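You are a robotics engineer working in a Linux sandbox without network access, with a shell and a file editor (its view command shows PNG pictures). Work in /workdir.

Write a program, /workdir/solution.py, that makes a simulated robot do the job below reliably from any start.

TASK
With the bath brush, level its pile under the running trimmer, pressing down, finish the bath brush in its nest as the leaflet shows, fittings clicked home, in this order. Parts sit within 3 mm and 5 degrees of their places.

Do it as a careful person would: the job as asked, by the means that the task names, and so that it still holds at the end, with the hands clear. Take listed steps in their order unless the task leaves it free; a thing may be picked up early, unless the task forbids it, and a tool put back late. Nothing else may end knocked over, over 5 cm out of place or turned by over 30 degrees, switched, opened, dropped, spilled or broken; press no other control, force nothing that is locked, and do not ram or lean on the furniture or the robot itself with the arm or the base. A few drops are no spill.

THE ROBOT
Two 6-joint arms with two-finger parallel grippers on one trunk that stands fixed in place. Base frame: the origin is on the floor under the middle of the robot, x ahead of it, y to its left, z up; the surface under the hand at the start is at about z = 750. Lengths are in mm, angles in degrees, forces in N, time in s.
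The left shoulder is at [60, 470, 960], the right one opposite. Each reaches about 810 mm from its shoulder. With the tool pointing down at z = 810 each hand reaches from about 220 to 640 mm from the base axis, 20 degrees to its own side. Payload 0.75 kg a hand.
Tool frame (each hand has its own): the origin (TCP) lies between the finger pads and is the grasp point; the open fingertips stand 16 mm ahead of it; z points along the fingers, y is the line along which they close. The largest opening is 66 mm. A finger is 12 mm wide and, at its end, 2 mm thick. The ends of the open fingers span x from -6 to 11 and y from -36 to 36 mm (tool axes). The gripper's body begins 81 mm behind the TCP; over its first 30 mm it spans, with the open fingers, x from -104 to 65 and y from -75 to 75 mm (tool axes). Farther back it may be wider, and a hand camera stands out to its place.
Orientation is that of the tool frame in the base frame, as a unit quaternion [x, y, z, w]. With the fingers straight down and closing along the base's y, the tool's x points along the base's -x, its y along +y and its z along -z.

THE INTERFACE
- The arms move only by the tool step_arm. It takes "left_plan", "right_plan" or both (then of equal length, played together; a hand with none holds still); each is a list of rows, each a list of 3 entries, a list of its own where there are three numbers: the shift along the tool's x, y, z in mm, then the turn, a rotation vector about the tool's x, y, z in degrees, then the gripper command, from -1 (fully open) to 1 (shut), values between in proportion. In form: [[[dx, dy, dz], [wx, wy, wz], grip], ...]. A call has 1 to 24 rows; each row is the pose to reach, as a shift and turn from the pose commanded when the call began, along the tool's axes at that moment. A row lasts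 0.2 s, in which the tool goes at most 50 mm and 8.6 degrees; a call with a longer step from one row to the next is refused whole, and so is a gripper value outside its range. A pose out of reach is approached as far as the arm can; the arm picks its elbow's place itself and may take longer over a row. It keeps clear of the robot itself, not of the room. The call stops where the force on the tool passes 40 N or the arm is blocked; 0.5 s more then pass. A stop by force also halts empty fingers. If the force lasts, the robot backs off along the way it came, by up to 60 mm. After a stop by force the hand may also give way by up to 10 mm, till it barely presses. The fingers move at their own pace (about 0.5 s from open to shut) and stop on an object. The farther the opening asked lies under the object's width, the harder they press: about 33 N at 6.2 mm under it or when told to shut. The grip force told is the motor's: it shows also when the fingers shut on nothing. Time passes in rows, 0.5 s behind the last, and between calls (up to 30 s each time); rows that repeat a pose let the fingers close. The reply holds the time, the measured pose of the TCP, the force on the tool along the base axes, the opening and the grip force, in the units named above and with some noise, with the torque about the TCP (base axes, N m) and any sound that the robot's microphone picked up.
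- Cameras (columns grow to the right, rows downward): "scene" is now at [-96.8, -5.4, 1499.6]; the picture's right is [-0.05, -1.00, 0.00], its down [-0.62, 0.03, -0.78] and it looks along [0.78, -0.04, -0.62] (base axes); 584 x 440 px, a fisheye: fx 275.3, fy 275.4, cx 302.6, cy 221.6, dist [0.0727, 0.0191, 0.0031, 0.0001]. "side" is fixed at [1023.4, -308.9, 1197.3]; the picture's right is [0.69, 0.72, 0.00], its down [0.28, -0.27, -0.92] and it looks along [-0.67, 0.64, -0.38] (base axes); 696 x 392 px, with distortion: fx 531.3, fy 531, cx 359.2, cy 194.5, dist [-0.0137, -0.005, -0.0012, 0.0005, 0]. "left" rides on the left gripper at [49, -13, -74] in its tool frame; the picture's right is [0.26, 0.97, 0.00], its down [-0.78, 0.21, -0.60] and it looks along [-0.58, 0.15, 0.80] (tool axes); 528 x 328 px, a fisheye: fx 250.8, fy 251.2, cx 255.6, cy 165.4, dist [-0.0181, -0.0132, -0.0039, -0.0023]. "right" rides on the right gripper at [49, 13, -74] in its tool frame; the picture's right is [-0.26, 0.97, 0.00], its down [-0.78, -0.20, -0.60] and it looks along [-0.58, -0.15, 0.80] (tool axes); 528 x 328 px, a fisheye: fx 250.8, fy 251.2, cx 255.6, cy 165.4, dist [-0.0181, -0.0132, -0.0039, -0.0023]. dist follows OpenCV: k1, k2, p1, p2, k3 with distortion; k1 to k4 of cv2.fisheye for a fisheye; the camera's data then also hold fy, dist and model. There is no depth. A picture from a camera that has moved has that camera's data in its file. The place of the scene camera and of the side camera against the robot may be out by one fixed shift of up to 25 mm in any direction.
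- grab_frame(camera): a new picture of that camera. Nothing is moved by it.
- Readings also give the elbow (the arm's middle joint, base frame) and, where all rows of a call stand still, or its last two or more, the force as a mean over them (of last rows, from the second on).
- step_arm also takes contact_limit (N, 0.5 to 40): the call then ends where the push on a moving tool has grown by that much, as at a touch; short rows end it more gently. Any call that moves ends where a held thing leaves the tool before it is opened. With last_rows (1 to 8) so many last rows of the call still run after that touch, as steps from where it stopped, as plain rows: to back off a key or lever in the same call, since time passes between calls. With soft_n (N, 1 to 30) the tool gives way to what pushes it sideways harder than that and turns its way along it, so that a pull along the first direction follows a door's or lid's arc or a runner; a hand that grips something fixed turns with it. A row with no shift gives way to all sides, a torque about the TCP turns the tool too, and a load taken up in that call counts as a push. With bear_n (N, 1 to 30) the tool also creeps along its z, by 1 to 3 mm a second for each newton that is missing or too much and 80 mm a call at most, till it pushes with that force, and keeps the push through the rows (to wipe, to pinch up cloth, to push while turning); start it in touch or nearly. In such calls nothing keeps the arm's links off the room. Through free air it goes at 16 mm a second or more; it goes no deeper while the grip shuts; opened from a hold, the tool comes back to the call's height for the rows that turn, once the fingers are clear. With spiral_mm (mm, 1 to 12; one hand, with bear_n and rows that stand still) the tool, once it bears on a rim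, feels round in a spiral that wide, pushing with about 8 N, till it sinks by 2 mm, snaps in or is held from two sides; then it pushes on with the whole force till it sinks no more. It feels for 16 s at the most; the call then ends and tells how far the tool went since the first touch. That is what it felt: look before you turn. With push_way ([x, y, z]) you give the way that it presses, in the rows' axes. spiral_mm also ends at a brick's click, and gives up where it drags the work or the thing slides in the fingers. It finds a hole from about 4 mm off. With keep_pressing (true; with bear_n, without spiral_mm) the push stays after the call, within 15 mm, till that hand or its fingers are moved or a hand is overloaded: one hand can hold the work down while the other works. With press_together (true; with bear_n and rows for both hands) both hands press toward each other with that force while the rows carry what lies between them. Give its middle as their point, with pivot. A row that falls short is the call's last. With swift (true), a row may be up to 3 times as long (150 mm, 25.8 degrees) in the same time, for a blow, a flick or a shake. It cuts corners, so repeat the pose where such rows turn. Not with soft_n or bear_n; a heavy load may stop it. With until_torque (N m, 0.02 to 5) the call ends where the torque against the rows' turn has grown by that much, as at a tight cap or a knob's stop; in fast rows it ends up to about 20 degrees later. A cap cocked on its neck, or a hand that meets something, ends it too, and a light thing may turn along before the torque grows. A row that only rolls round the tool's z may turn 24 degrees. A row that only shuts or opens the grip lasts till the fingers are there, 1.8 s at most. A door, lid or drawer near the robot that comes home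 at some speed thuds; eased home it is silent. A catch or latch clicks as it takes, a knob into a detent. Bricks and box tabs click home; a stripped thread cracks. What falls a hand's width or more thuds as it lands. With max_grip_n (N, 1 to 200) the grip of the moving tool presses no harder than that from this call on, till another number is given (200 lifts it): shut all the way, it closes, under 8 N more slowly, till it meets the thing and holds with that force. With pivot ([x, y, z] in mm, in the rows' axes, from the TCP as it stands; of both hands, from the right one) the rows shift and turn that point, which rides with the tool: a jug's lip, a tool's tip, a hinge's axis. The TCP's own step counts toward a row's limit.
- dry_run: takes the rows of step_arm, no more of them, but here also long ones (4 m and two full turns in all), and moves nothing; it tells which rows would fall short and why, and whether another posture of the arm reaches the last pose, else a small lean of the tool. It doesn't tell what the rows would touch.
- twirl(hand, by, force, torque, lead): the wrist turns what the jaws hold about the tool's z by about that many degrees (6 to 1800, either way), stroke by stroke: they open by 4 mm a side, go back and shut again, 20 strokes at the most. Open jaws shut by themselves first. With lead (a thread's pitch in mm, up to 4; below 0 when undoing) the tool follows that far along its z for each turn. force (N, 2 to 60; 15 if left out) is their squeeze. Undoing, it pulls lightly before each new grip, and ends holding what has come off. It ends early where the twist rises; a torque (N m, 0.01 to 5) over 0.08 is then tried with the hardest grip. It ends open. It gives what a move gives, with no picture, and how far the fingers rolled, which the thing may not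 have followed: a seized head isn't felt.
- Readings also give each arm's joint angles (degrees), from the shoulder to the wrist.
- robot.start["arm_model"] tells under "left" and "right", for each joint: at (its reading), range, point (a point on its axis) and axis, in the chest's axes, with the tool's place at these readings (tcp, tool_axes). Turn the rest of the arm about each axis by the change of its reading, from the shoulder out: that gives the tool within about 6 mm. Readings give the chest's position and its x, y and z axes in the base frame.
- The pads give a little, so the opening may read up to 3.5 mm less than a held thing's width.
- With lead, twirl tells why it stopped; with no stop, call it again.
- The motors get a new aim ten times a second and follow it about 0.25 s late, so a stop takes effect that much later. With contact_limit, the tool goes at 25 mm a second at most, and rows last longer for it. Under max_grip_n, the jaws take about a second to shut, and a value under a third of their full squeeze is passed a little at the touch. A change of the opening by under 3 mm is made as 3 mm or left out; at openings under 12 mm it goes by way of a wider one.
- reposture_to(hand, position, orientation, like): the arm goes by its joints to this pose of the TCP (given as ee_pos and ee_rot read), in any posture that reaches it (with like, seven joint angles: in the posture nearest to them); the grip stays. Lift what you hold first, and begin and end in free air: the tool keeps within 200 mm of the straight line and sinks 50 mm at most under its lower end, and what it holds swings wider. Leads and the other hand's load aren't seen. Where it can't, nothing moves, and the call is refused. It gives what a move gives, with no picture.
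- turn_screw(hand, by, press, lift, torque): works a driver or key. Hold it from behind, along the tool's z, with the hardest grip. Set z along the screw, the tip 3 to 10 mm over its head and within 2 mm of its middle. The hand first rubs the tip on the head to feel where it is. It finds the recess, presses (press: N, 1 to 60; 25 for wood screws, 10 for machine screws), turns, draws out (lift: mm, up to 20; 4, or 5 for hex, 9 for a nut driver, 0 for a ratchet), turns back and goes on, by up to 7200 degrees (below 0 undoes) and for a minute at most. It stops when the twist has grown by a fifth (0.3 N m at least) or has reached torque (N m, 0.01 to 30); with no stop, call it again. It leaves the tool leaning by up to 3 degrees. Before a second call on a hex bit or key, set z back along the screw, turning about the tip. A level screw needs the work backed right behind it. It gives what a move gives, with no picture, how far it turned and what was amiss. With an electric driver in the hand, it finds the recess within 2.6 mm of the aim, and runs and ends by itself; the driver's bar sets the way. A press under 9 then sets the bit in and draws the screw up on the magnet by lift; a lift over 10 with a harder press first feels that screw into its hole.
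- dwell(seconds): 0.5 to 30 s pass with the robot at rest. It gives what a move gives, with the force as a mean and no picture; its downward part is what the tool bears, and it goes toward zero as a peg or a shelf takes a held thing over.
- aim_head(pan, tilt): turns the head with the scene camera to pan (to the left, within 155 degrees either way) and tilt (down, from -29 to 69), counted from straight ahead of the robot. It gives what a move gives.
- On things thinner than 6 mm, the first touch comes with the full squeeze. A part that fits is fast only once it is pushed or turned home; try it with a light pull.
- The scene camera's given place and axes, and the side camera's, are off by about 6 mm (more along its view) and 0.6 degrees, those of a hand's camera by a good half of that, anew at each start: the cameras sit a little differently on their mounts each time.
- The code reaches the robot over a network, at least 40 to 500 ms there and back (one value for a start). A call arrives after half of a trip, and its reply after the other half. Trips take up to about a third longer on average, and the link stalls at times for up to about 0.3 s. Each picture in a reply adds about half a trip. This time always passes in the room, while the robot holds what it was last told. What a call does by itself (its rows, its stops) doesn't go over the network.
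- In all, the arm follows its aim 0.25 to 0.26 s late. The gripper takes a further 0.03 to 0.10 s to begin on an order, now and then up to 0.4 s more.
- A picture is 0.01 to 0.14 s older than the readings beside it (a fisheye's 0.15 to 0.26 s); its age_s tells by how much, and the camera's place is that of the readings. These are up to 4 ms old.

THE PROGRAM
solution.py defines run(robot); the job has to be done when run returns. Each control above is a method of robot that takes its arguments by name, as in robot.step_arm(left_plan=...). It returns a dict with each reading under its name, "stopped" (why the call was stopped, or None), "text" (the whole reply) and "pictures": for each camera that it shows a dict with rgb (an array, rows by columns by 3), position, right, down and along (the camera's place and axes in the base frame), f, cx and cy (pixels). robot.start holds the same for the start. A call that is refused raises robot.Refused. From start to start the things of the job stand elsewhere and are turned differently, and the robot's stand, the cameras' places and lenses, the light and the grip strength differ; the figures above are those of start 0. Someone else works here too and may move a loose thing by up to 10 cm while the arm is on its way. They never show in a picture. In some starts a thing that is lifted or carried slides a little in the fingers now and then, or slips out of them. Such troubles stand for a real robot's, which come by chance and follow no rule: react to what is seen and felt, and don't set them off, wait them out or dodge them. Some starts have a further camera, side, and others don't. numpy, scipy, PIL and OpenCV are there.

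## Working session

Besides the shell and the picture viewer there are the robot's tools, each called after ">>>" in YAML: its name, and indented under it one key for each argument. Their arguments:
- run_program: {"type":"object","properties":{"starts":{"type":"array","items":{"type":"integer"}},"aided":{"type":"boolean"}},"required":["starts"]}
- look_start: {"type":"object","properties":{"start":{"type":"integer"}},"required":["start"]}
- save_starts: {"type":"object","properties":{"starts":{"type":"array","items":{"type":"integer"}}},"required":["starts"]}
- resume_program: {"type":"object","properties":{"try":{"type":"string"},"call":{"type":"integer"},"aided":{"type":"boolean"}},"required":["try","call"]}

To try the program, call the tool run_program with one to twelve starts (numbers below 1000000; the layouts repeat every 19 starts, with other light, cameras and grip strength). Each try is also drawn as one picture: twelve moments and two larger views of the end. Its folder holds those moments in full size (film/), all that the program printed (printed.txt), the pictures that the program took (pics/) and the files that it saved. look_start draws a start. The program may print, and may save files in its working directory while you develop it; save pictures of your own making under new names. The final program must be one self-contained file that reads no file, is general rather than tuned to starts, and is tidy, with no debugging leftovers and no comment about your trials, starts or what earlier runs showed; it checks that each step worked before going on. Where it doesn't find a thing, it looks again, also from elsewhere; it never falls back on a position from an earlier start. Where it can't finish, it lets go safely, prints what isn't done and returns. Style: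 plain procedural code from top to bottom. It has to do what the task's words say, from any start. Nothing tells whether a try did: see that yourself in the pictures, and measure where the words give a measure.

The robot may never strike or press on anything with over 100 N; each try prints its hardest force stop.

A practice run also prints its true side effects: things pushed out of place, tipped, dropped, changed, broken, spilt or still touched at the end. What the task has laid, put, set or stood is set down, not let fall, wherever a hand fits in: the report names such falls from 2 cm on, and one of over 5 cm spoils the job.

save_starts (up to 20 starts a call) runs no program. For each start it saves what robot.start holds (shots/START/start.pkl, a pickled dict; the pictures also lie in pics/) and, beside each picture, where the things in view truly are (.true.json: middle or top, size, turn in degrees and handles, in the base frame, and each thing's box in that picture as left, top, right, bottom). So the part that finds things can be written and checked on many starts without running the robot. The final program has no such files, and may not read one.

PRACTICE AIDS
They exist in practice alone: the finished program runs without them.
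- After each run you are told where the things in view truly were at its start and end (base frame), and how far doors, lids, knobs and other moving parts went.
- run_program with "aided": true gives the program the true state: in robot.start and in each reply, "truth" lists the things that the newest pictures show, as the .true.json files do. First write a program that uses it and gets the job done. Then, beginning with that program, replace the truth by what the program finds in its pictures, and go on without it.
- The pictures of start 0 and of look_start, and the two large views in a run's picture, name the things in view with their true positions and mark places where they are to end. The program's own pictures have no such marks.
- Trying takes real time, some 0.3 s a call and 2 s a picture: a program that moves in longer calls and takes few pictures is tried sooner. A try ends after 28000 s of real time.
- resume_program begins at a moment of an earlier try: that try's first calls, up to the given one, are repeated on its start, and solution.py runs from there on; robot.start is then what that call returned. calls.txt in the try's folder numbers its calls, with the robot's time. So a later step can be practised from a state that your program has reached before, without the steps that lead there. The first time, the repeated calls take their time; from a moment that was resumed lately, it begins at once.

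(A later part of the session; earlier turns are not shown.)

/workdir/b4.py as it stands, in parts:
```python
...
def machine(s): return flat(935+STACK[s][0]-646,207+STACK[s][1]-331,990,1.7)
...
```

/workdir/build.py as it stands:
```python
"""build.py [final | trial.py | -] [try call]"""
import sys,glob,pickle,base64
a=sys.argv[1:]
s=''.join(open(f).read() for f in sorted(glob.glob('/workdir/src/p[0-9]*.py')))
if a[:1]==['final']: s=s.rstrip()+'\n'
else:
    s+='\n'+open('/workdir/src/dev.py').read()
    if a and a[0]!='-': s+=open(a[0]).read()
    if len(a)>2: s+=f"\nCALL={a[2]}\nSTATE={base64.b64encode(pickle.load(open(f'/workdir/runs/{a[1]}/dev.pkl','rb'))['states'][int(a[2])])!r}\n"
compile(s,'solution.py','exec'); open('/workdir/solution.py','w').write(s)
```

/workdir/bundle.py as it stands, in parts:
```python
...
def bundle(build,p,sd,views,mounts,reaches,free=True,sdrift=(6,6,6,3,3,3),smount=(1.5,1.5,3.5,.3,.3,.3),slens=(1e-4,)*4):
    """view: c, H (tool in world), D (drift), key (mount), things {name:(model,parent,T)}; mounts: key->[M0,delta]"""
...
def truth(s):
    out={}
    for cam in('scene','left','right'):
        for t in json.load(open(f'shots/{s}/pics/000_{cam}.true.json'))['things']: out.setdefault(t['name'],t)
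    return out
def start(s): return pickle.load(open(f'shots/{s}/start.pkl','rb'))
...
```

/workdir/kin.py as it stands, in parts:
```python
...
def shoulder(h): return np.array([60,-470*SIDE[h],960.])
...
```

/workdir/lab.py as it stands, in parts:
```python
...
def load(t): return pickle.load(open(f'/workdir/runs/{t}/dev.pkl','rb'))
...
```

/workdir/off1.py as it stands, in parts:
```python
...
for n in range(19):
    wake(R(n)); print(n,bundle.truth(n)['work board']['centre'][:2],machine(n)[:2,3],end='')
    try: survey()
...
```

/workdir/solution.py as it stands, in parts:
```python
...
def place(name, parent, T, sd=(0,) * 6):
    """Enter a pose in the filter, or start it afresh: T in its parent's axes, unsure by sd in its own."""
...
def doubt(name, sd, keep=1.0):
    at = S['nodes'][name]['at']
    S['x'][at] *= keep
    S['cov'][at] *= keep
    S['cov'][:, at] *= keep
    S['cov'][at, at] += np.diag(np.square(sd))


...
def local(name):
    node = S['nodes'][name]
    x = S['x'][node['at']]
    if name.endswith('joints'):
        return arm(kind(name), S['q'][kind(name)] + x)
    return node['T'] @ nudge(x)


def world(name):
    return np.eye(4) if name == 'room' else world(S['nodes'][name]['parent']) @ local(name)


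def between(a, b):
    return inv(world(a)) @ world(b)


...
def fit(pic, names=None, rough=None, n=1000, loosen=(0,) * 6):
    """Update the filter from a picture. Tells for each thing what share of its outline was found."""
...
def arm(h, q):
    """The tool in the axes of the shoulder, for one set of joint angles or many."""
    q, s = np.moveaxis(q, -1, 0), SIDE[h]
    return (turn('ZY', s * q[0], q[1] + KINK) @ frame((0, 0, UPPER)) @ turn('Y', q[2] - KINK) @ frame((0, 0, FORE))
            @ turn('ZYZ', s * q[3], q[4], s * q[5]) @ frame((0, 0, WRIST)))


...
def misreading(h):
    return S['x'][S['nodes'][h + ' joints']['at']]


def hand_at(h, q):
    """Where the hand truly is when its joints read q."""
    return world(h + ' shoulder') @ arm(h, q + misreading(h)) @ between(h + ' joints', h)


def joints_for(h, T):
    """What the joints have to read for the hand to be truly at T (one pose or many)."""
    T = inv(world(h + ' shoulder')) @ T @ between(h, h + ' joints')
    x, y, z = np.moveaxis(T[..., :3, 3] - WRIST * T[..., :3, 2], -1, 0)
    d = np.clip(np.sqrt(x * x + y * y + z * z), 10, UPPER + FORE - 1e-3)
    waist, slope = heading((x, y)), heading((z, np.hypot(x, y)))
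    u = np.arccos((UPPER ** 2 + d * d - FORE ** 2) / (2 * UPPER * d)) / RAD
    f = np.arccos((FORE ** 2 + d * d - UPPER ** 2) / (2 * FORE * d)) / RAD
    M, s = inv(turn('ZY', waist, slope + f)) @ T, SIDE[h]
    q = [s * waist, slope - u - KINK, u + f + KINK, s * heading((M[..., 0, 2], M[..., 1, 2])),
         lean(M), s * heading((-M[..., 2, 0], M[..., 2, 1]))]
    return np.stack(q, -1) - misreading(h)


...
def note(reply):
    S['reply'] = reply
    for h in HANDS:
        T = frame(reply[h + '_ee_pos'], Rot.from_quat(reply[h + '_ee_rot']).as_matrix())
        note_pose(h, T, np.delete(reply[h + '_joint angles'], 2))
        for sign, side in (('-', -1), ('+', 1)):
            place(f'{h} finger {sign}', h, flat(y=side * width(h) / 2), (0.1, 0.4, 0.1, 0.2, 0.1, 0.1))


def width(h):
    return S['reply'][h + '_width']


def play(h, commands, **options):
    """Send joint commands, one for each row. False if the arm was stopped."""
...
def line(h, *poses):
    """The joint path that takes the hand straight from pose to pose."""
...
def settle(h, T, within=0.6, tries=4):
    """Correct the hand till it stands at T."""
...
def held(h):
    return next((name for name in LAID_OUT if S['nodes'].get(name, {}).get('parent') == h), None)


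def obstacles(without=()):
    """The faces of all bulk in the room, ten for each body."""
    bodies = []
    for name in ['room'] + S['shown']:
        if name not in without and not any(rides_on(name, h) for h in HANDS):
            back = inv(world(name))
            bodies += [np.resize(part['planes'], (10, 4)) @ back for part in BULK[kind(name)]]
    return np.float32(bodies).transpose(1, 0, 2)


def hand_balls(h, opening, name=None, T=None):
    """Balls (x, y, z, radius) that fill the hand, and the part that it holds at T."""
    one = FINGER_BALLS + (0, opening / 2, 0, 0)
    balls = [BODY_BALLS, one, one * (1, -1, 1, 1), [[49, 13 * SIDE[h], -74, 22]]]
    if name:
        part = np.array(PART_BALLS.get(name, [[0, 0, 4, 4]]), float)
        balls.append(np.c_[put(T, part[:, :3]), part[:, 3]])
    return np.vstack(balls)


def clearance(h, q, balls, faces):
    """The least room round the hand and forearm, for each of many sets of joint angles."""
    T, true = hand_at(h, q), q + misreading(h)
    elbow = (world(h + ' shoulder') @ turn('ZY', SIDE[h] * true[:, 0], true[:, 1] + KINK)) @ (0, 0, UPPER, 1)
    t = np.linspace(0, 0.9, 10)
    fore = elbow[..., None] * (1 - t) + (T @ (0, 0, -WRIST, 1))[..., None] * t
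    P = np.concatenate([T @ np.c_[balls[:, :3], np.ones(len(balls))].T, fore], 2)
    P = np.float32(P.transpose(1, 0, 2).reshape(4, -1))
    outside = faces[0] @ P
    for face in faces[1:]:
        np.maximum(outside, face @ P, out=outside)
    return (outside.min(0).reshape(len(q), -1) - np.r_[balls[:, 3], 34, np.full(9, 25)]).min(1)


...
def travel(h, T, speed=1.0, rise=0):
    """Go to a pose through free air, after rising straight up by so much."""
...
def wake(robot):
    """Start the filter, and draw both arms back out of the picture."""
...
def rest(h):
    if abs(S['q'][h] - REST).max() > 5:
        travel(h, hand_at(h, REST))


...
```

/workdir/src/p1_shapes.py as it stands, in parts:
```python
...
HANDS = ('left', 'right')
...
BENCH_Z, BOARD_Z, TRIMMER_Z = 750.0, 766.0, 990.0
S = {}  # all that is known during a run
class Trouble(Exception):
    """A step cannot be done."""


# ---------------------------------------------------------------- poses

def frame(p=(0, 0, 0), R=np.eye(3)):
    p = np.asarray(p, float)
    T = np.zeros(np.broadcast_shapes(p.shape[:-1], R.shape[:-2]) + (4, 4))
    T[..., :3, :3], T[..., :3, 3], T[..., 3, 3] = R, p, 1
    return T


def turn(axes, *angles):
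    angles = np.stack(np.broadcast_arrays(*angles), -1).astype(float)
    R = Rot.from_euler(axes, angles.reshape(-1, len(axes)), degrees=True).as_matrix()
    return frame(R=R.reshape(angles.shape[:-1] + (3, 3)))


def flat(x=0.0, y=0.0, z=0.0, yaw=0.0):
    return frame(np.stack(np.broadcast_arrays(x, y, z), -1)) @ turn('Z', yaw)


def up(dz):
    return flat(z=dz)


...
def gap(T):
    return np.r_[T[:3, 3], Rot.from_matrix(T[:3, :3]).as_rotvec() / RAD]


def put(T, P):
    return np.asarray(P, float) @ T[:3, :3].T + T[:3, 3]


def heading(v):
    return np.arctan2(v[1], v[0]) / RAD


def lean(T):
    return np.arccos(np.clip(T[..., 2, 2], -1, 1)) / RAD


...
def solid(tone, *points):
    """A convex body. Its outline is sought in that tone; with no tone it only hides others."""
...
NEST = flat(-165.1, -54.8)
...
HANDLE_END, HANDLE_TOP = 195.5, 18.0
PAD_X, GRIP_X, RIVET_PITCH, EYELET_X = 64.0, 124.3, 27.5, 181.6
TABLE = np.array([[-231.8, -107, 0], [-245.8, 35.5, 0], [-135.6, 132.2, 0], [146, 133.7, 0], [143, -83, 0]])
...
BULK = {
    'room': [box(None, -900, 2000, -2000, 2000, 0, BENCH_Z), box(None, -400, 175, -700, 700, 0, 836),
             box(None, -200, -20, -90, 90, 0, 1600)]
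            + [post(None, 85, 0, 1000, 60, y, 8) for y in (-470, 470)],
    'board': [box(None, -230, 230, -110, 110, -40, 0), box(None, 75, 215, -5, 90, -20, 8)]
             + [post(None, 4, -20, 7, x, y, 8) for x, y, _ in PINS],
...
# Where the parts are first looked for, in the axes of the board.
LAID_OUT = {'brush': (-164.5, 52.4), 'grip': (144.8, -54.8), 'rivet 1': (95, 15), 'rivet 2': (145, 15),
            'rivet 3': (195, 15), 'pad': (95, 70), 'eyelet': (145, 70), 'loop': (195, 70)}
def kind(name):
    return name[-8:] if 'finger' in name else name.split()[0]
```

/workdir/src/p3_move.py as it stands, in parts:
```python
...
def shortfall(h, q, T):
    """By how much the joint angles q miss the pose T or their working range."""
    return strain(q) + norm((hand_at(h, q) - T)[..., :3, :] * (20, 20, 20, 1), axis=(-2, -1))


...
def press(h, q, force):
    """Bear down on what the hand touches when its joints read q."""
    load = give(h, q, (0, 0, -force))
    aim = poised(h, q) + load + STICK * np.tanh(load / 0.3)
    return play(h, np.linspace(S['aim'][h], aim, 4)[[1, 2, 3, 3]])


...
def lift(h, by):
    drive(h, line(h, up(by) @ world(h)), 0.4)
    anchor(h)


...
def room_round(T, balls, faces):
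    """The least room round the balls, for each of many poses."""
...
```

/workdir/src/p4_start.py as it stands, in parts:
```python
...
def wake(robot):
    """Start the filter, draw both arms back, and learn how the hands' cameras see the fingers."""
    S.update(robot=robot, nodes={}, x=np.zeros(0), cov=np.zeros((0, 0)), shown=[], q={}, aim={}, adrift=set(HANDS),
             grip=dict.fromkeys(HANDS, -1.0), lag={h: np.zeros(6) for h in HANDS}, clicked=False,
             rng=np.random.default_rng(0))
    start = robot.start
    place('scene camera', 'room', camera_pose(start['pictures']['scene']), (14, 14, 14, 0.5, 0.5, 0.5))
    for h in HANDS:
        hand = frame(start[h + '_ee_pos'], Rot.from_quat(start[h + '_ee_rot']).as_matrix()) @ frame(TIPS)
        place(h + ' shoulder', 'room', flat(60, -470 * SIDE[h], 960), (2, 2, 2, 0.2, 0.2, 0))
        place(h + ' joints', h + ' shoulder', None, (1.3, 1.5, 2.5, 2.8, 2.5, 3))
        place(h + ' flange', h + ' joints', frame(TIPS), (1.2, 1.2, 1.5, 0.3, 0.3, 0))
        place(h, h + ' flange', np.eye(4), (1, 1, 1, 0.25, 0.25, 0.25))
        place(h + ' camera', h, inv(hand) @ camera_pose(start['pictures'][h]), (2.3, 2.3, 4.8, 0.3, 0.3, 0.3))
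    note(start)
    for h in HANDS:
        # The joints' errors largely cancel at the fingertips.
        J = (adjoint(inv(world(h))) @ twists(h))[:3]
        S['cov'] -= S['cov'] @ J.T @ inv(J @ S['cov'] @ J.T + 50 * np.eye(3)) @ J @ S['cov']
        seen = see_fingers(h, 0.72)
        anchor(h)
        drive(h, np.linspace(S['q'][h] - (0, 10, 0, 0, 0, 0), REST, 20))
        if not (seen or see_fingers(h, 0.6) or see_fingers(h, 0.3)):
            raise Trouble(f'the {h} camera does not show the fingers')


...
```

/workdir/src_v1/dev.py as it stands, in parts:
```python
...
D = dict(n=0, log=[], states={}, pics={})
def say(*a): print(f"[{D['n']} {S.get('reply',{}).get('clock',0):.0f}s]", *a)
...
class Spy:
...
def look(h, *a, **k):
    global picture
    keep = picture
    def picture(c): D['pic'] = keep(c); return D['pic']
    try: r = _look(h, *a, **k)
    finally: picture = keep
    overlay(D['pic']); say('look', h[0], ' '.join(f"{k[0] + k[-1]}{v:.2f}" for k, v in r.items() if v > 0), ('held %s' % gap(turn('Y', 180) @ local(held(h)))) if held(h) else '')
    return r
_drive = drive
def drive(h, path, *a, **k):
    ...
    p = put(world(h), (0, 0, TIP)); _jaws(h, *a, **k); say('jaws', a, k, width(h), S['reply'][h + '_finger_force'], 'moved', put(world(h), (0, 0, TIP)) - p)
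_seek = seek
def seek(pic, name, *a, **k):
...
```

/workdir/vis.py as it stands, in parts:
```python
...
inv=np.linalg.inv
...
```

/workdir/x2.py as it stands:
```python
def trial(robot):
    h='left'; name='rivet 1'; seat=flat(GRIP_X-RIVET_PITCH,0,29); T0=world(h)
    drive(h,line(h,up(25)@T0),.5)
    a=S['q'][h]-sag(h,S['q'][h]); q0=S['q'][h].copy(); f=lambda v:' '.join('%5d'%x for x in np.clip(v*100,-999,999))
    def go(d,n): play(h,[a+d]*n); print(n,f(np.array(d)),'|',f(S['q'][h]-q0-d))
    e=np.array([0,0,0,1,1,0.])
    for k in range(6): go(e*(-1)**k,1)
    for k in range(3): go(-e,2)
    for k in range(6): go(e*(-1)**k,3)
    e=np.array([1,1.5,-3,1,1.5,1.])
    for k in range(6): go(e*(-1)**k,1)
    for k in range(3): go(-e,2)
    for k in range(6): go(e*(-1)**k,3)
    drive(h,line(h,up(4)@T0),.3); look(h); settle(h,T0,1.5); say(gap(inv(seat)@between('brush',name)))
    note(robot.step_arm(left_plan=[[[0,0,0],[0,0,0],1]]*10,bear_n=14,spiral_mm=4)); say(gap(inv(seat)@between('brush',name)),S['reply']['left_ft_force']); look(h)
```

```bash
cd /workdir && cat > src/p5_job.py <<'EOF'
# ---------------------------------------------------------------- taking and setting down

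# Where a part is held, how far up the fingers, how wide it is there, by which step the hand
# may be turned round it, and by which turn it looks the same again.
GRASP = {'brush': ((78, 0, 10), 5, 34, 180, 360), 'grip': ((0, 0, 8), 3.5, 24, 180, 180),
         'rivet': ((0, 0, 25.3), 3, 11.5, 15, 15), 'pad': ((0, 0, 15.7), 3, 19.5, 15, 15),
         'eyelet': ((0, 0, 19.9), 3, 18, 15, 15), 'loop': ((0, 0, 24.5), 6, 4.5, 180, 180)}


def across(name):
    return GRASP[kind(name)][2]


def grasp_pose(point, bite, yaw, tilt):
    return flat(*point, yaw) @ turn('Y', 180 - tilt) @ up(bite)


def hindrance(h, T, opening, faces):
    """How far each of many poses is out of reach or cramped, and its joint angles."""
    q, balls = joints_for(h, T), hand_balls(h, opening)
    balls[:, 3] += np.clip(-0.15 * balls[:, 2] - 2, -2, 12)
    return 10 * shortfall(h, q, T) + 10 * np.maximum(-clearance(h, q, balls, faces), 0), q


def awkwardness(h, T, opening, faces):
    """How badly each of many poses suits fine work, and its joint angles."""
    cost, q = hindrance(h, T, opening, faces)
    straight = np.maximum(60 - q[:, 2], 0) ** 2 + np.maximum(35 - q[:, 4], 0) ** 2
    return cost + 180 - lean(T) + straight / 15 + abs(q[:, 3]) / 3 + abs(q[:, 5]) / 30, q


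def choose(name, goal):
    """The hand and the grasp that suit both taking and putting, and that grasp as seen from the goal."""
    point, bite, _, step, alike = GRASP[kind(name)]
    yaw, tilt = (a.ravel() for a in np.meshgrid(np.arange(0, 360, step), np.arange(-40, 41, 8)))
    G, faces, options = grasp_pose(point, bite, yaw, tilt), obstacles(name), []
    for h in HANDS:
        (a, qa), (b, qb) = (awkwardness(h, T @ G, across(name) + 16, faces) for T in (world(name), goal))
        cost = 0.6 * a[:, None] + b + 0.08 * abs(qa[:, None] - qb).max(2) + 0.04 * abs(qa - S['q'][h]).max(1)[:, None]
        cost[(tilt[:, None] != tilt) | ((yaw[:, None] - yaw) % alike != 0)] = np.inf
        i, j = np.unravel_index(cost.argmin(), cost.shape)
        options.append((cost[i, j], h, G[i], G[j]))
    return min(options, key=lambda option: option[0])[1:]


def look(h, rough=None):
    if held(h):
        doubt(held(h), (0.3, 0.3, 0.3, 1, 1, 0.3))
    return fit(picture(h), rough=rough)


def spot(h, name, rough=None):
    """Make sure that a part is where it is believed to be."""
    if look(h, rough)[name] < 0.2:
        raise Lost(f'the {name} is not where it was')


def watch(h, rough=None):
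    """Make sure that the hand still holds its part, and see how."""
    name = held(h)
    if not -3.8 < width(h) - across(name) < 2:
        raise Lost(f'the {name} is not in the fingers')
    look(h, rough)


def take(h, name, G, as_held=None, above=45):
    """Grasp a part at G. One that looks the same when turned counts as grasped at as_held."""
    rest(HANDS[h == 'left'])
    S['grip'][h] = 1 - (across(name) + 22) / 33
    travel(h, up(above) @ world(name) @ G)
    spot(h, name, S['nodes'][name]['parent'])
    drive(h, line(h, up(4) @ world(name) @ G), 0.5, learn=0.4)
    spot(h, name)
    settle(h, world(name) @ G, 2 if name == 'brush' else 1.3)
    T = between(h, name) @ G
    jaws(h, 0)
    place(name, h, flat(y=-T[1, 3]) @ T @ inv(G if as_held is None else as_held), (0.6, 0.6, 0.5, 1, 1, 1))
    watch(h)


def over(h, parent, seat, by):
    """The pose of the hand that brings its part so far over a seat."""
    return up(by) @ world(parent) @ seat @ inv(local(held(h)))


def carry(h, parent, seat, by):
    lift(h, 22)
    travel(h, over(h, parent, seat, by), 0.6)
    watch(h, 'trimmer' if parent == 'trimmer' else 'board')


def aim(h, parent, seat, by, within):
    drive(h, line(h, over(h, parent, seat, by + 2)), 0.3, learn=0.4)
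    watch(h)
    settle(h, over(h, parent, seat, by), within)


def let_go(h, parent, level=None, rise=25):
    """Open the fingers and lift them off. A part on a level face lies flat on it."""
    name = held(h)
    T = between(parent, name)
    if level is None:
        place(name, parent, T, (1, 1, 1, 1.5, 1.5, 1.5))
    else:
        place(name, parent, flat(*T[:2, 3], level, heading(T[:, 0])), (1.5, 1.5, 0.2, 0.2, 0.2, 1))
    jaws(h, across(name) + 16)
    lift(h, rise)
    spot(h, name)


def set_down(h, parent, seat, force, rise=25):
    drive(h, line(h, over(h, parent, seat, 0)), 0.1, (0, 0, -force))
    let_go(h, parent, seat[2, 3], rise)


def offset(name, parent, seat):
    return gap(inv(seat) @ between(parent, name))


# ---------------------------------------------------------------- levelling the pile

CARRYING = grasp_pose((140, 0, 6), 0, 180, 45)
DEPTH = 42.0  # how far the middle of the head is to pass the drum
TABLE_SIDES = solid(None, TABLE + (0, 0, 500), TABLE - (0, 0, 500))['planes']


def outward(parent, x, y):
    """Poses of the brush on the board or the trimmer's table, with its handle to the left shoulder."""
    back = between(parent, 'left shoulder')[:, 3]
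    return flat(x, y, 0, heading((back[0] - x, back[1] - y)))


def backing(T):
    """How far poses (trimmer's axes) lie inside the edge of its table."""
    return -(T[..., 3] @ TABLE_SIDES.T).max(-1)


def turning_place():
    """A free place on the board where the left hand can hold the brush from behind."""
    x, y = (a.ravel() for a in np.meshgrid(np.arange(-180, 181, 8.0), np.arange(-72, 73, 8.0)))
    seats = outward('board', x, y)
    body = np.array([[0, 0, 4, 42]] + [[along, 0, 4, 18] for along in range(50, 190, 15)])
    room = room_round(world('board') @ seats, body, obstacles('brush', BOARD_Z + 4))
    overhang = (abs(seats @ (90, 0, 0, 1))[:, :2] - (229, 109)).max(1)
    cost, q = hindrance('left', world('board') @ seats @ CARRYING, 56, obstacles('brush'))
    cost += np.maximum(22 - room, 0) ** 2 + np.maximum(overhang + 10, 0) ** 2 + abs(y) / 20 + abs(q[:, 2] - 125) / 3
    return seats[cost.argmin()]


def plan_stroke():
    """The grasp at the handle's end and the track of the head with which the arm reaches far enough.

    The fingertips should be over the table, so that pressing does not tip the brush, while the
    camera, which then hangs lower than the table, stays clear of it.
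    """
    xs, ys = np.linspace(-60, DEPTH, 7), np.arange(-40, 49, 2.0)
    x, y = (a.ravel() for a in np.meshgrid(xs, ys))
    seats, faces, options = outward('trimmer', x, y), obstacles('brush'), []
    for along in (172, 178, 184):
        for tilt in range(60, 81, 5):
            G = grasp_pose((along, 0, 10), 0, 180, tilt)
            cost, q = hindrance('left', world('trimmer') @ seats @ G, 34, faces)
            cost += np.maximum(50 - q[:, 2], 0) ** 2 / 10 + np.maximum(10 - backing(seats @ G), 0) ** 2 / 20 + y * y / 50
            cost = cost.reshape(len(ys), -1)
            options.append((cost.min(0).sum() + 4 * along + tilt, G, np.c_[xs, ys[cost.argmin(0)]]))
    _, G, track = min(options, key=lambda option: option[0])
    seats = outward('trimmer', *track[0]) @ flat(np.arange(150.0))
    return G, track, seats[backing(seats @ flat(90)) > 0][-1]


def slide(G, head, force):
    """Slide the brush over the trimmer's table, bearing down as hard as will not tip it over the edge."""
    T = outward('trimmer', *head) @ G
    force = min(force, 70 / max(5 - backing(T), 1))
    T = world('trimmer') @ T
    way = (T - world('left'))[:2, 3]
    return drive('left', line('left', T), 0.12, np.r_[0.3 * (force + 1) * way / (norm(way) + 2), -force])


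def to_trimmer():
    seat = turning_place()
    h, G, _ = choose('brush', world('board') @ seat)
    take(h, 'brush', G)
    carry(h, 'board', seat, 14)
    set_down(h, 'board', seat, 2)
    take('left', 'brush', CARRYING)
    seat = plan_stroke()[2]
    carry('left', 'trimmer', seat, 45)
    seat = plan_stroke()[2]
    aim('left', 'trimmer', seat, 8, 4)
    set_down('left', 'trimmer', seat, 0.5)


def level_pile():
    to_trimmer()
    G, track, seat = plan_stroke()
    take('left', 'brush', G, above=25)
    for head in [track[0], *track, track[-1], *track[-2::-1]]:
        slide(G, head, 5)
    slide(G, track[0], 0.5)
    slide(G, seat[:2, 3], 0.5)
    watch('left')
    let_go('left', 'trimmer', 0)


def lay_in_nest():
    take('left', 'brush', CARRYING, above=25)
    seat = turning_place()
    carry('left', 'board', seat, 25)
    aim('left', 'board', seat, 10, 4)
    set_down('left', 'board', seat, 2)
    h, G, _ = choose('brush', world('board') @ NEST)
    take(h, 'brush', G)
    carry(h, 'board', NEST, 18)
    aim(h, 'board', NEST, 9, 1.2)
    set_down(h, 'board', NEST, 2)


# ---------------------------------------------------------------- finishing the brush

# For each fitting: what takes it, where its foot is when it is home, and how deep that is.
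SEATS = {**{f'rivet {k + 2}': ('grip', flat(k * RIVET_PITCH, 0, -11.8), 22.8) for k in (-1, 0, 1)},
         'pad': ('brush', flat(PAD_X, 0, 6.3), 11.7), 'eyelet': ('brush', flat(EYELET_X, 0, 0.7), 17.3),
         'loop': ('brush', flat(EYELET_X, 0, 9.1), 14), 'grip': ('brush', flat(GRIP_X, 0, HANDLE_TOP), 2.5)}


def feel_in(h, force):
    """Let the robot feel for the hole under the held part and sink it."""
    down = -arm(h, S['aim'][h] + misreading(h))[2, :3]
    play(h, [S['aim'][h]] * 10, bear_n=force, spiral_mm=3, push_way=down.tolist())


def click_home(h):
    q = S['q'][h]
    for force in (12, 20, 26, 32):
        if S['clicked'] or not press(h, q, force):
            break


def fit_part(name):
    parent, seat, depth = SEATS[name]
    h, G, as_held = choose(name, world(parent) @ seat)
    take(h, name, G, as_held)
    carry(h, parent, seat, depth + 14)
    S['clicked'] = False
    for _ in range(3):
        aim(h, parent, seat, depth + 2, 1.2)
        feel_in(h, 10)
        if offset(name, parent, seat)[2] < depth / 2:
            break
        lift(h, 12)
        watch(h)
    else:
        raise Trouble(f'the {name} does not go in')
    if name != 'grip':
        click_home(h)
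    let_go(h, parent)
    if name != 'grip' and not S['clicked']:
        jaws(h, 0)
        top = world(parent) @ seat @ up(BULK[kind(name)][0]['v'][:, 2].max())
        T = frame(top[:3, 3], world(h)[:3, :3])
        settle(h, up(6) @ T, 1.2)
        drive(h, line(h, up(1) @ T), 0.1, (0, 0, -3))
        click_home(h)
        lift(h, 25)


def run(robot):
    wake(robot)
    survey()
    level_pile()
    lay_in_nest()
    for name in list(LAID_OUT)[1:]:
        fit_part(name)
    for h in HANDS:
        rest(h)
EOF
python - <<'EOF'
f='/workdir/src/p1_shapes.py'
s=open(f).read()
s=s.replace('''    """A step cannot be done."""
''','''    """A step cannot be done."""


class Lost(Trouble):
    """A part is not where it should be."""
''')
open(f,'w').write(s)
f='/workdir/src/dev.py'
s=open(f).read()
i=s.index('_drive = drive'); j=s.index('_seek = seek')
s=s[:i]+'''def tip(h): return world(h)[:3, 3]
def Fr(h): return np.array(S['reply'][h + '_ft_force']).round().astype(int)
_drive = drive
def drive(h, path, speed=1.0, push=(0, 0, 0), **k):
    r = _drive(h, path, speed, push, **k); q = np.atleast_2d(path)[-1]
    D['log'].append((D['n'], 'drive', h, q, S['q'][h].copy(), S['aim'][h].copy(), push if any(push) else None))
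    say('drive', h[0], tip(h).round().astype(int), 'miss', tip(h) - hand_at(h, q)[:3, 3], 'F', Fr(h), 'w', width(h), 'q', S['q'][h].round().astype(int), *(['push', np.array(push)] if any(push) else []))
    return r
_jaws = jaws
def jaws(h, *a, **k):
    p = tip(h); _jaws(h, *a, **k); say('jaws', a, k, width(h), S['reply'][h + '_finger_force'], 'moved', tip(h) - p)
def where(name):
    if name in SEATS: return offset(name, *SEATS[name][:2])
    return gap(between('trimmer', name)) if world(name)[2, 3] > 950 else offset(name, 'board', NEST)
def wrap(fn, info):
    f = globals()[fn]
    def g(*a, **k):
        try: r = f(*a, **k)
        except Trouble as e: say('>', fn, 'RAISED', repr(e)); raise
        say('>', fn, *info(r, *a, **k)); return r
    globals()[fn] = g
TN = {'brush': 'bath brush', 'grip': 'wooden grip', 'rivet': 'brass rivet', 'pad': 'red thumb pad', 'eyelet': 'steel eyelet', 'loop': 'white hanging loop', 'board': 'work board'}
MID = {'brush': (77, 0, 23), 'grip': (0, 0, 5.5), 'rivet': (0, 0, 13.8), 'pad': (0, 0, 9.7), 'eyelet': (0, 0, 11.2), 'loop': (0, 0, 17.7), 'board': (0, 0, -4)}
def true(name):
    c = put(world(name), MID[kind(name)]); L = [t for t in D.get('truth', []) if t['name'] == TN[kind(name)]]
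    if not L: return ''
    t = min(L, key=lambda t: norm(t['centre'] - c))
    return f"TRUE {np.array(t['centre']).astype(int)} yaw {t.get('yaw')} tilt {t.get('tilt')} est-true {c - t['centre']}"
wrap('take', lambda r, h, name, *a, **k: (h, name, 'in hand', gap(between(name, h) @ turn('Y', 180)), 'w', width(h), true(name)))
wrap('aim', lambda r, h, *a, **k: (held(h), where(held(h)), true(held(h))))
wrap('carry', lambda r, h, *a, **k: (held(h), 'in hand', gap(between(held(h), h) @ turn('Y', 180)), true(held(h))))
wrap('feel_in', lambda r, h, *a, **k: (held(h), where(held(h)), Fr(h), true(held(h))))
wrap('press', lambda r, h, q, f: (f, between('brush', h)[:3, 3], Fr(h), true(held(h)) if held(h) else ''))
wrap('slide', lambda r, G, head, f: (np.array(head), where('brush'), Fr('left'), true('brush')))
wrap('fit_part', lambda r, name: (name, 'clicked', S['clicked'], where(name), true(name)))
wrap('lay_in_nest', lambda r: (where('brush'), true('brush')))
wrap('set_down', lambda r, *a, **k: (where('brush'), true('brush')))
wrap('plan_stroke', lambda r: (r[0][0, 3], round(180 - lean(r[0])), r[1][:, 1], gap(r[2])))
wrap('turning_place', lambda r: (gap(r),))
wrap('choose', lambda r, name, goal: (name, r[0], 'tilt', round(180 - lean(r[1])), joints_for(r[0], world(name) @ r[1]).round(), joints_for(r[0], goal @ r[2]).round()))
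'''+s[j:]
s=s.replace("""('held %s' % gap(turn('Y', 180) @ local(held(h)))) if held(h) else '')""","""('held %s' % gap(between(held(h), h) @ turn('Y', 180))) if held(h) else '')""")
open(f,'w').write(s)
EOF
cat > fake.py <<'EOF'
"""kinematic stand-in: checks the program for crashes and planning failures, with no vision"""
import pickle,sys,time,json,os
import numpy as np
from b4 import machine
import bundle
src=open('solution.py').read(); os.makedirs('/tmp/fake',exist_ok=True)
LEAF=pickle.load(open('keep/leaf.pkl','rb')) if os.path.exists('keep/leaf.pkl') else {}
for n in map(int,sys.argv[2:]):
    g={}; exec(compile(src,'solution.py','exec'),g); S=g['S']; flat=g['flat']; inv=np.linalg.inv
    class R:
        Refused=RuntimeError
        def __init__(s):
            s.start=pickle.load(open(f'/workdir/shots/{n}/start.pkl','rb')); s.r=dict(s.start,text='')
        def set(s,h,q,dt):
            T=S['nodes'][h+' shoulder']['T']@g['arm'](h,q)
            s.r=dict(s.r,**{h+'_ee_pos':T[:3,3],h+'_ee_rot':g['Rot'].from_matrix(T[:3,:3]).as_quat(),h+'_joint angles':np.insert(q,2,0),'clock':s.r['clock']+dt}); return s.r
        def reposture_to(s,hand,position,orientation,like): return s.set(hand,S['q'][hand],1.5)
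        def step_arm(s,**kw):
            h='left' if 'left_plan' in kw else 'right'; rows=kw[h+'_plan']; P=[np.eye(4)]+[g['nudge'](np.r_[r[0],r[1]]) for r in rows]; json.dumps(kw)
            for a,b in zip(P,P[1:]):
                d=g['gap'](np.linalg.inv(a)@b); assert np.linalg.norm(d[:3])<=50 and np.linalg.norm(d[3:])<=8.6,d
            s.r[h+'_width']=max(33*(1-rows[-1][2]),S.get('fakew',0)); s.r['text']='heard: snap' if 'bear_n' in kw else ''
            return s.set(h,S['q'][h],.2*len(rows)+.8+6*('bear_n' in kw))
        def dwell(s,**k): return s.r
        def aim_head(s,**k): return s.r
    b=bundle.truth(n)['work board']
    def survey():
        g['place']('board','room',flat(*b['centre'][:2],766,b['yaw'])); g['place']('trimmer','room',machine(n)); g['place']('leaflet','room',LEAF.get(n,flat(b['centre'][0]-90,b['centre'][1]+485,750,2)))
        for k,v in g['LAID_OUT'].items(): g['place'](k,'board',flat(*v))
    g['survey']=survey; g['look']=lambda h,*a,**k: dict.fromkeys(S['shown'],.9); g['see_fingers']=lambda *a: True
    d0=g['_drive']; worst=[99,None]
    def dr(h,path,*a,**k):
        name=g['held'](h); P=np.atleast_2d(path)
        if 'board' in S['nodes']:
            balls=g['hand_balls'](h,g['width'](h)); balls=balls[balls[:,2]<-45]
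            c=g['clearance'](h,P,balls,g['obstacles']()).min()
            if c<worst[0]: worst[:]=c,g['D']['n'],name,P[-1].round()
        r=d0(h,path,*a,**k); g['note'](robot.set(h,P[-1],0)); return r
    g['_drive']=dr
    f0=g['feel_in']
    def feel(h,*a,**k):
        f0(h,*a,**k); p,seat,_=g['SEATS'][g['held'](h)]; g['note'](robot.set(h,g['joints_for'](h,g['over'](h,p,seat,0)),0))
    g['feel_in']=feel
    t0=g['take']
    def take(h,name,*a,**k): S['fakew']=g['across'](name); return t0(h,name,*a,**k)
    g['take']=take
    if os.path.exists('fake_extra.py'): exec(open('fake_extra.py').read())
    keys=sys.argv[1].split(',')
    def pr(*a,**k):
        t=' '.join(map(str,a))
        if t.strip() and (keys==['v'] or any(x in t for x in keys+['Trace','RAISED','Not done'])): print(t)
    robot=R(); os.chdir('/tmp/fake'); t=time.time(); print('== layout',n); g['print']=pr; g['run'](robot); print('cpu',round(time.time()-t,1),'clock',round(robot.r['clock']),'least room',worst); os.chdir('/workdir')
EOF
cat off1.py; python build.py -; python fake.py plan_stroke,turning,choose 0 5 15
```

```text
import pickle,time,sys,json
exec(''.join(open(f'src/{f}.py').read() for f in('p1_shapes','p2_see','p3_move','p4_start')))
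np.set_printoptions(precision=1,suppress=True,linewidth=200)
from b4 import machine
import bundle
class R:
    def __init__(s,n): s.start=pickle.load(open(f'shots/{n}/start.pkl','rb'))
    def __getattr__(s,k): return lambda **kw: s.start
_seek=seek
def seek(pic,name,*a,**k):
    t=time.time(); r=_seek(pic,name,*a,**k); print('  ',name,round(r,2),gap(world(name))[[0,1,5]] if name in S['nodes'] else None,round(time.time()-t,1),end=''); return r
for n in range(19):
    wake(R(n)); print(n,bundle.truth(n)['work board']['centre'][:2],machine(n)[:2,3],end='')
    try: survey()
    except Trouble as e: print(e)
    print()
== layout 0
[4 9s] > turning_place [  20.    64.     0.    -0.    -0.  -128.9]
[4 9s] > choose brush left tilt 0 [ 28.  35.  93.  -0.  52. 119.] [38. 35. 93. -0. 52. -0.]
[18 42s] > plan_stroke 184.0 65 [-18.  -8.   0.   0.   0.   6.  16.] [-147.9   15.4    0.     0.     0.   159.2]
[21 51s] > plan_stroke 184.0 65 [-18.  -8.   0.   0.   0.   6.  16.] [-147.9   15.4    0.     0.     0.   159.2]
[25 58s] > plan_stroke 184.0 65 [-18.  -8.   0.   0.   0.   6.  16.] [-147.9   15.4    0.     0.     0.   159.2]
[54 125s] > turning_place [  20.    64.     0.    -0.    -0.  -128.9]
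[61 141s] > choose brush left tilt 0 [38. 35. 93.  0. 52. -0.] [ 36.  23. 116.  -0.  41. 127.]
[73 167s] > choose grip left tilt 0 [ 57.  51.  61.   0.  67. -32.] [ 42.  26. 107.   0.  47. -47.]
[86 201s] > choose rivet 1 left tilt 0 [47. 51. 60.  0. 70.  3.] [ 39.  22. 111.   0.  46.  -5.]
[98 230s] > choose rivet 2 left tilt 8 [51. 53. 55. -1. 64.  7.] [ 42.  21. 114.   1.  37.  -3.]
[110 260s] > choose rivet 3 left tilt 16 [53. 56. 49.  2. 58. -7.] [ 45.  21. 116.  -0.  27.   1.]
[122 290s] > choose pad left tilt 0 [  44.   60.   42.    0.   78. -105.] [ 35.  21. 116.   0.  43. -39.]
[135 324s] > choose eyelet left tilt 16 [47. 56. 52. -1. 56.  3.] [ 44.  26. 110.  15.  31. -42.]
[147 355s] > choose loop left tilt 32 [ 42.  60.  48.  29.  52. 119.] [ 55.  49.  68. -17.  90. -29.]
cpu 5.0 clock 399 least room [np.float64(3.2679443359375), 37, 'brush', array([15., 52., 38.,  0., 25., -0.])]
== layout 5
[4 9s] > turning_place [  20.    48.     0.    -0.    -0.  -145.8]
[4 9s] > choose brush left tilt 0 [ 48.  61.  42.  -0.  77. 139.] [55. 66. 31.  0. 82. -0.]
[18 45s] > plan_stroke 184.0 80 [-26.   8.  -4.  36.  24.  48.  48.] [-131.5   20.     0.     0.     0.   147.3]
[19 46s] > carry RAISED Trouble('the left arm cannot reach')
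Traceback (most recent call last):
  File "solution.py", line 1211, in run
    (globals().get('trial') or _run)(robot)
    ~~~~~~~~~~~~~~~~~~~~~~~~~~~~~~~~^^^^^^^
  File "solution.py", line 1119, in run
    level_pile()
    ~~~~~~~~~~^^
  File "solution.py", line 1043, in level_pile
    to_trimmer()
    ~~~~~~~~~~^^
  File "solution.py", line 1036, in to_trimmer
    carry('left', 'trimmer', seat, 45)
    ~~~~~^^^^^^^^^^^^^^^^^^^^^^^^^^^^^
  File "solution.py", line 1177, in g
    try: r = f(*a, **k)
             ~^^^^^^^^^
  File "solution.py", line 936, in carry
    travel(h, over(h, parent, seat, by), 0.6)
    ~~~~~~^^^^^^^^^^^^^^^^^^^^^^^^^^^^^^^^^^^
  File "solution.py", line 774, in travel
    raise Trouble(f'the {h} arm cannot reach')
Trouble: the left arm cannot reach

cpu 0.6 clock 46 least room [np.float64(8.1126708984375), 16, None, array([ 55.,  34., 113.,  -0., -12.,   0.])]
== layout 15
[4 10s] > turning_place [-164.    32.     0.     0.     0.    23.9]
[4 10s] > choose brush left tilt 0 [ 66.  41.  83.   0.  57. -25.] [67. 41. 82.  0. 57. -0.]
[17 36s] > plan_stroke 178.0 80 [-20. -10.   0.  16.  22.  42.  38.] [-137.7   19.2    0.     0.     0.   153.2]
[20 45s] > plan_stroke 178.0 80 [-20. -10.   0.  16.  22.  42.  38.] [-137.7   19.2    0.     0.     0.   153.2]
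[24 52s] > plan_stroke 178.0 80 [-20. -10.   0.  16.  22.  42.  38.] [-137.7   19.2    0.     0.     0.   153.2]
[51 110s] > turning_place [-164.    32.     0.     0.     0.    23.9]
[58 126s] > choose brush left tilt 0 [67. 41. 82.  0. 57. -0.] [ 56.  51.  62.  -0.  67. -35.]
[69 147s] > choose grip left tilt 0 [ 35.  25. 113.   0.  42. -56.] [ 53.  42.  76.  -0.  62. -38.]
[81 176s] > choose rivet 1 left tilt 0 [ 47.  20. 117.   0.  43.   1.] [54. 46. 68. -0. 67. -7.]
[93 206s] > choose rivet 2 left tilt 0 [ 41.  15. 125.  -0.  39.  -5.] [52. 41. 76. -0. 63.  6.]
[105 235s] > choose rivet 3 left tilt 0 [ 34.  11. 132.  -0.  37.   3.] [50. 38. 83. -0. 59.  4.]
[117 264s] > choose pad left tilt 0 [ 55.  17. 126.   0.  37.  -6.] [ 56.  52.  56.   0.  71. -20.]
[129 294s] > choose eyelet left tilt 0 [ 48.  11. 134.  -0.  35.   2.] [ 48.  35.  90.   0.  55. -28.]
[141 324s] > choose loop left tilt 0 [ 41.   6. 142.   0.  32. -50.] [ 48.  34.  90.   0.  56. -43.]
cpu 4.5 clock 356 least room [np.float64(-24.20281982421875), 14, None, array([ 67.,  23., 136.,  -0., -25.,   0.])]
```

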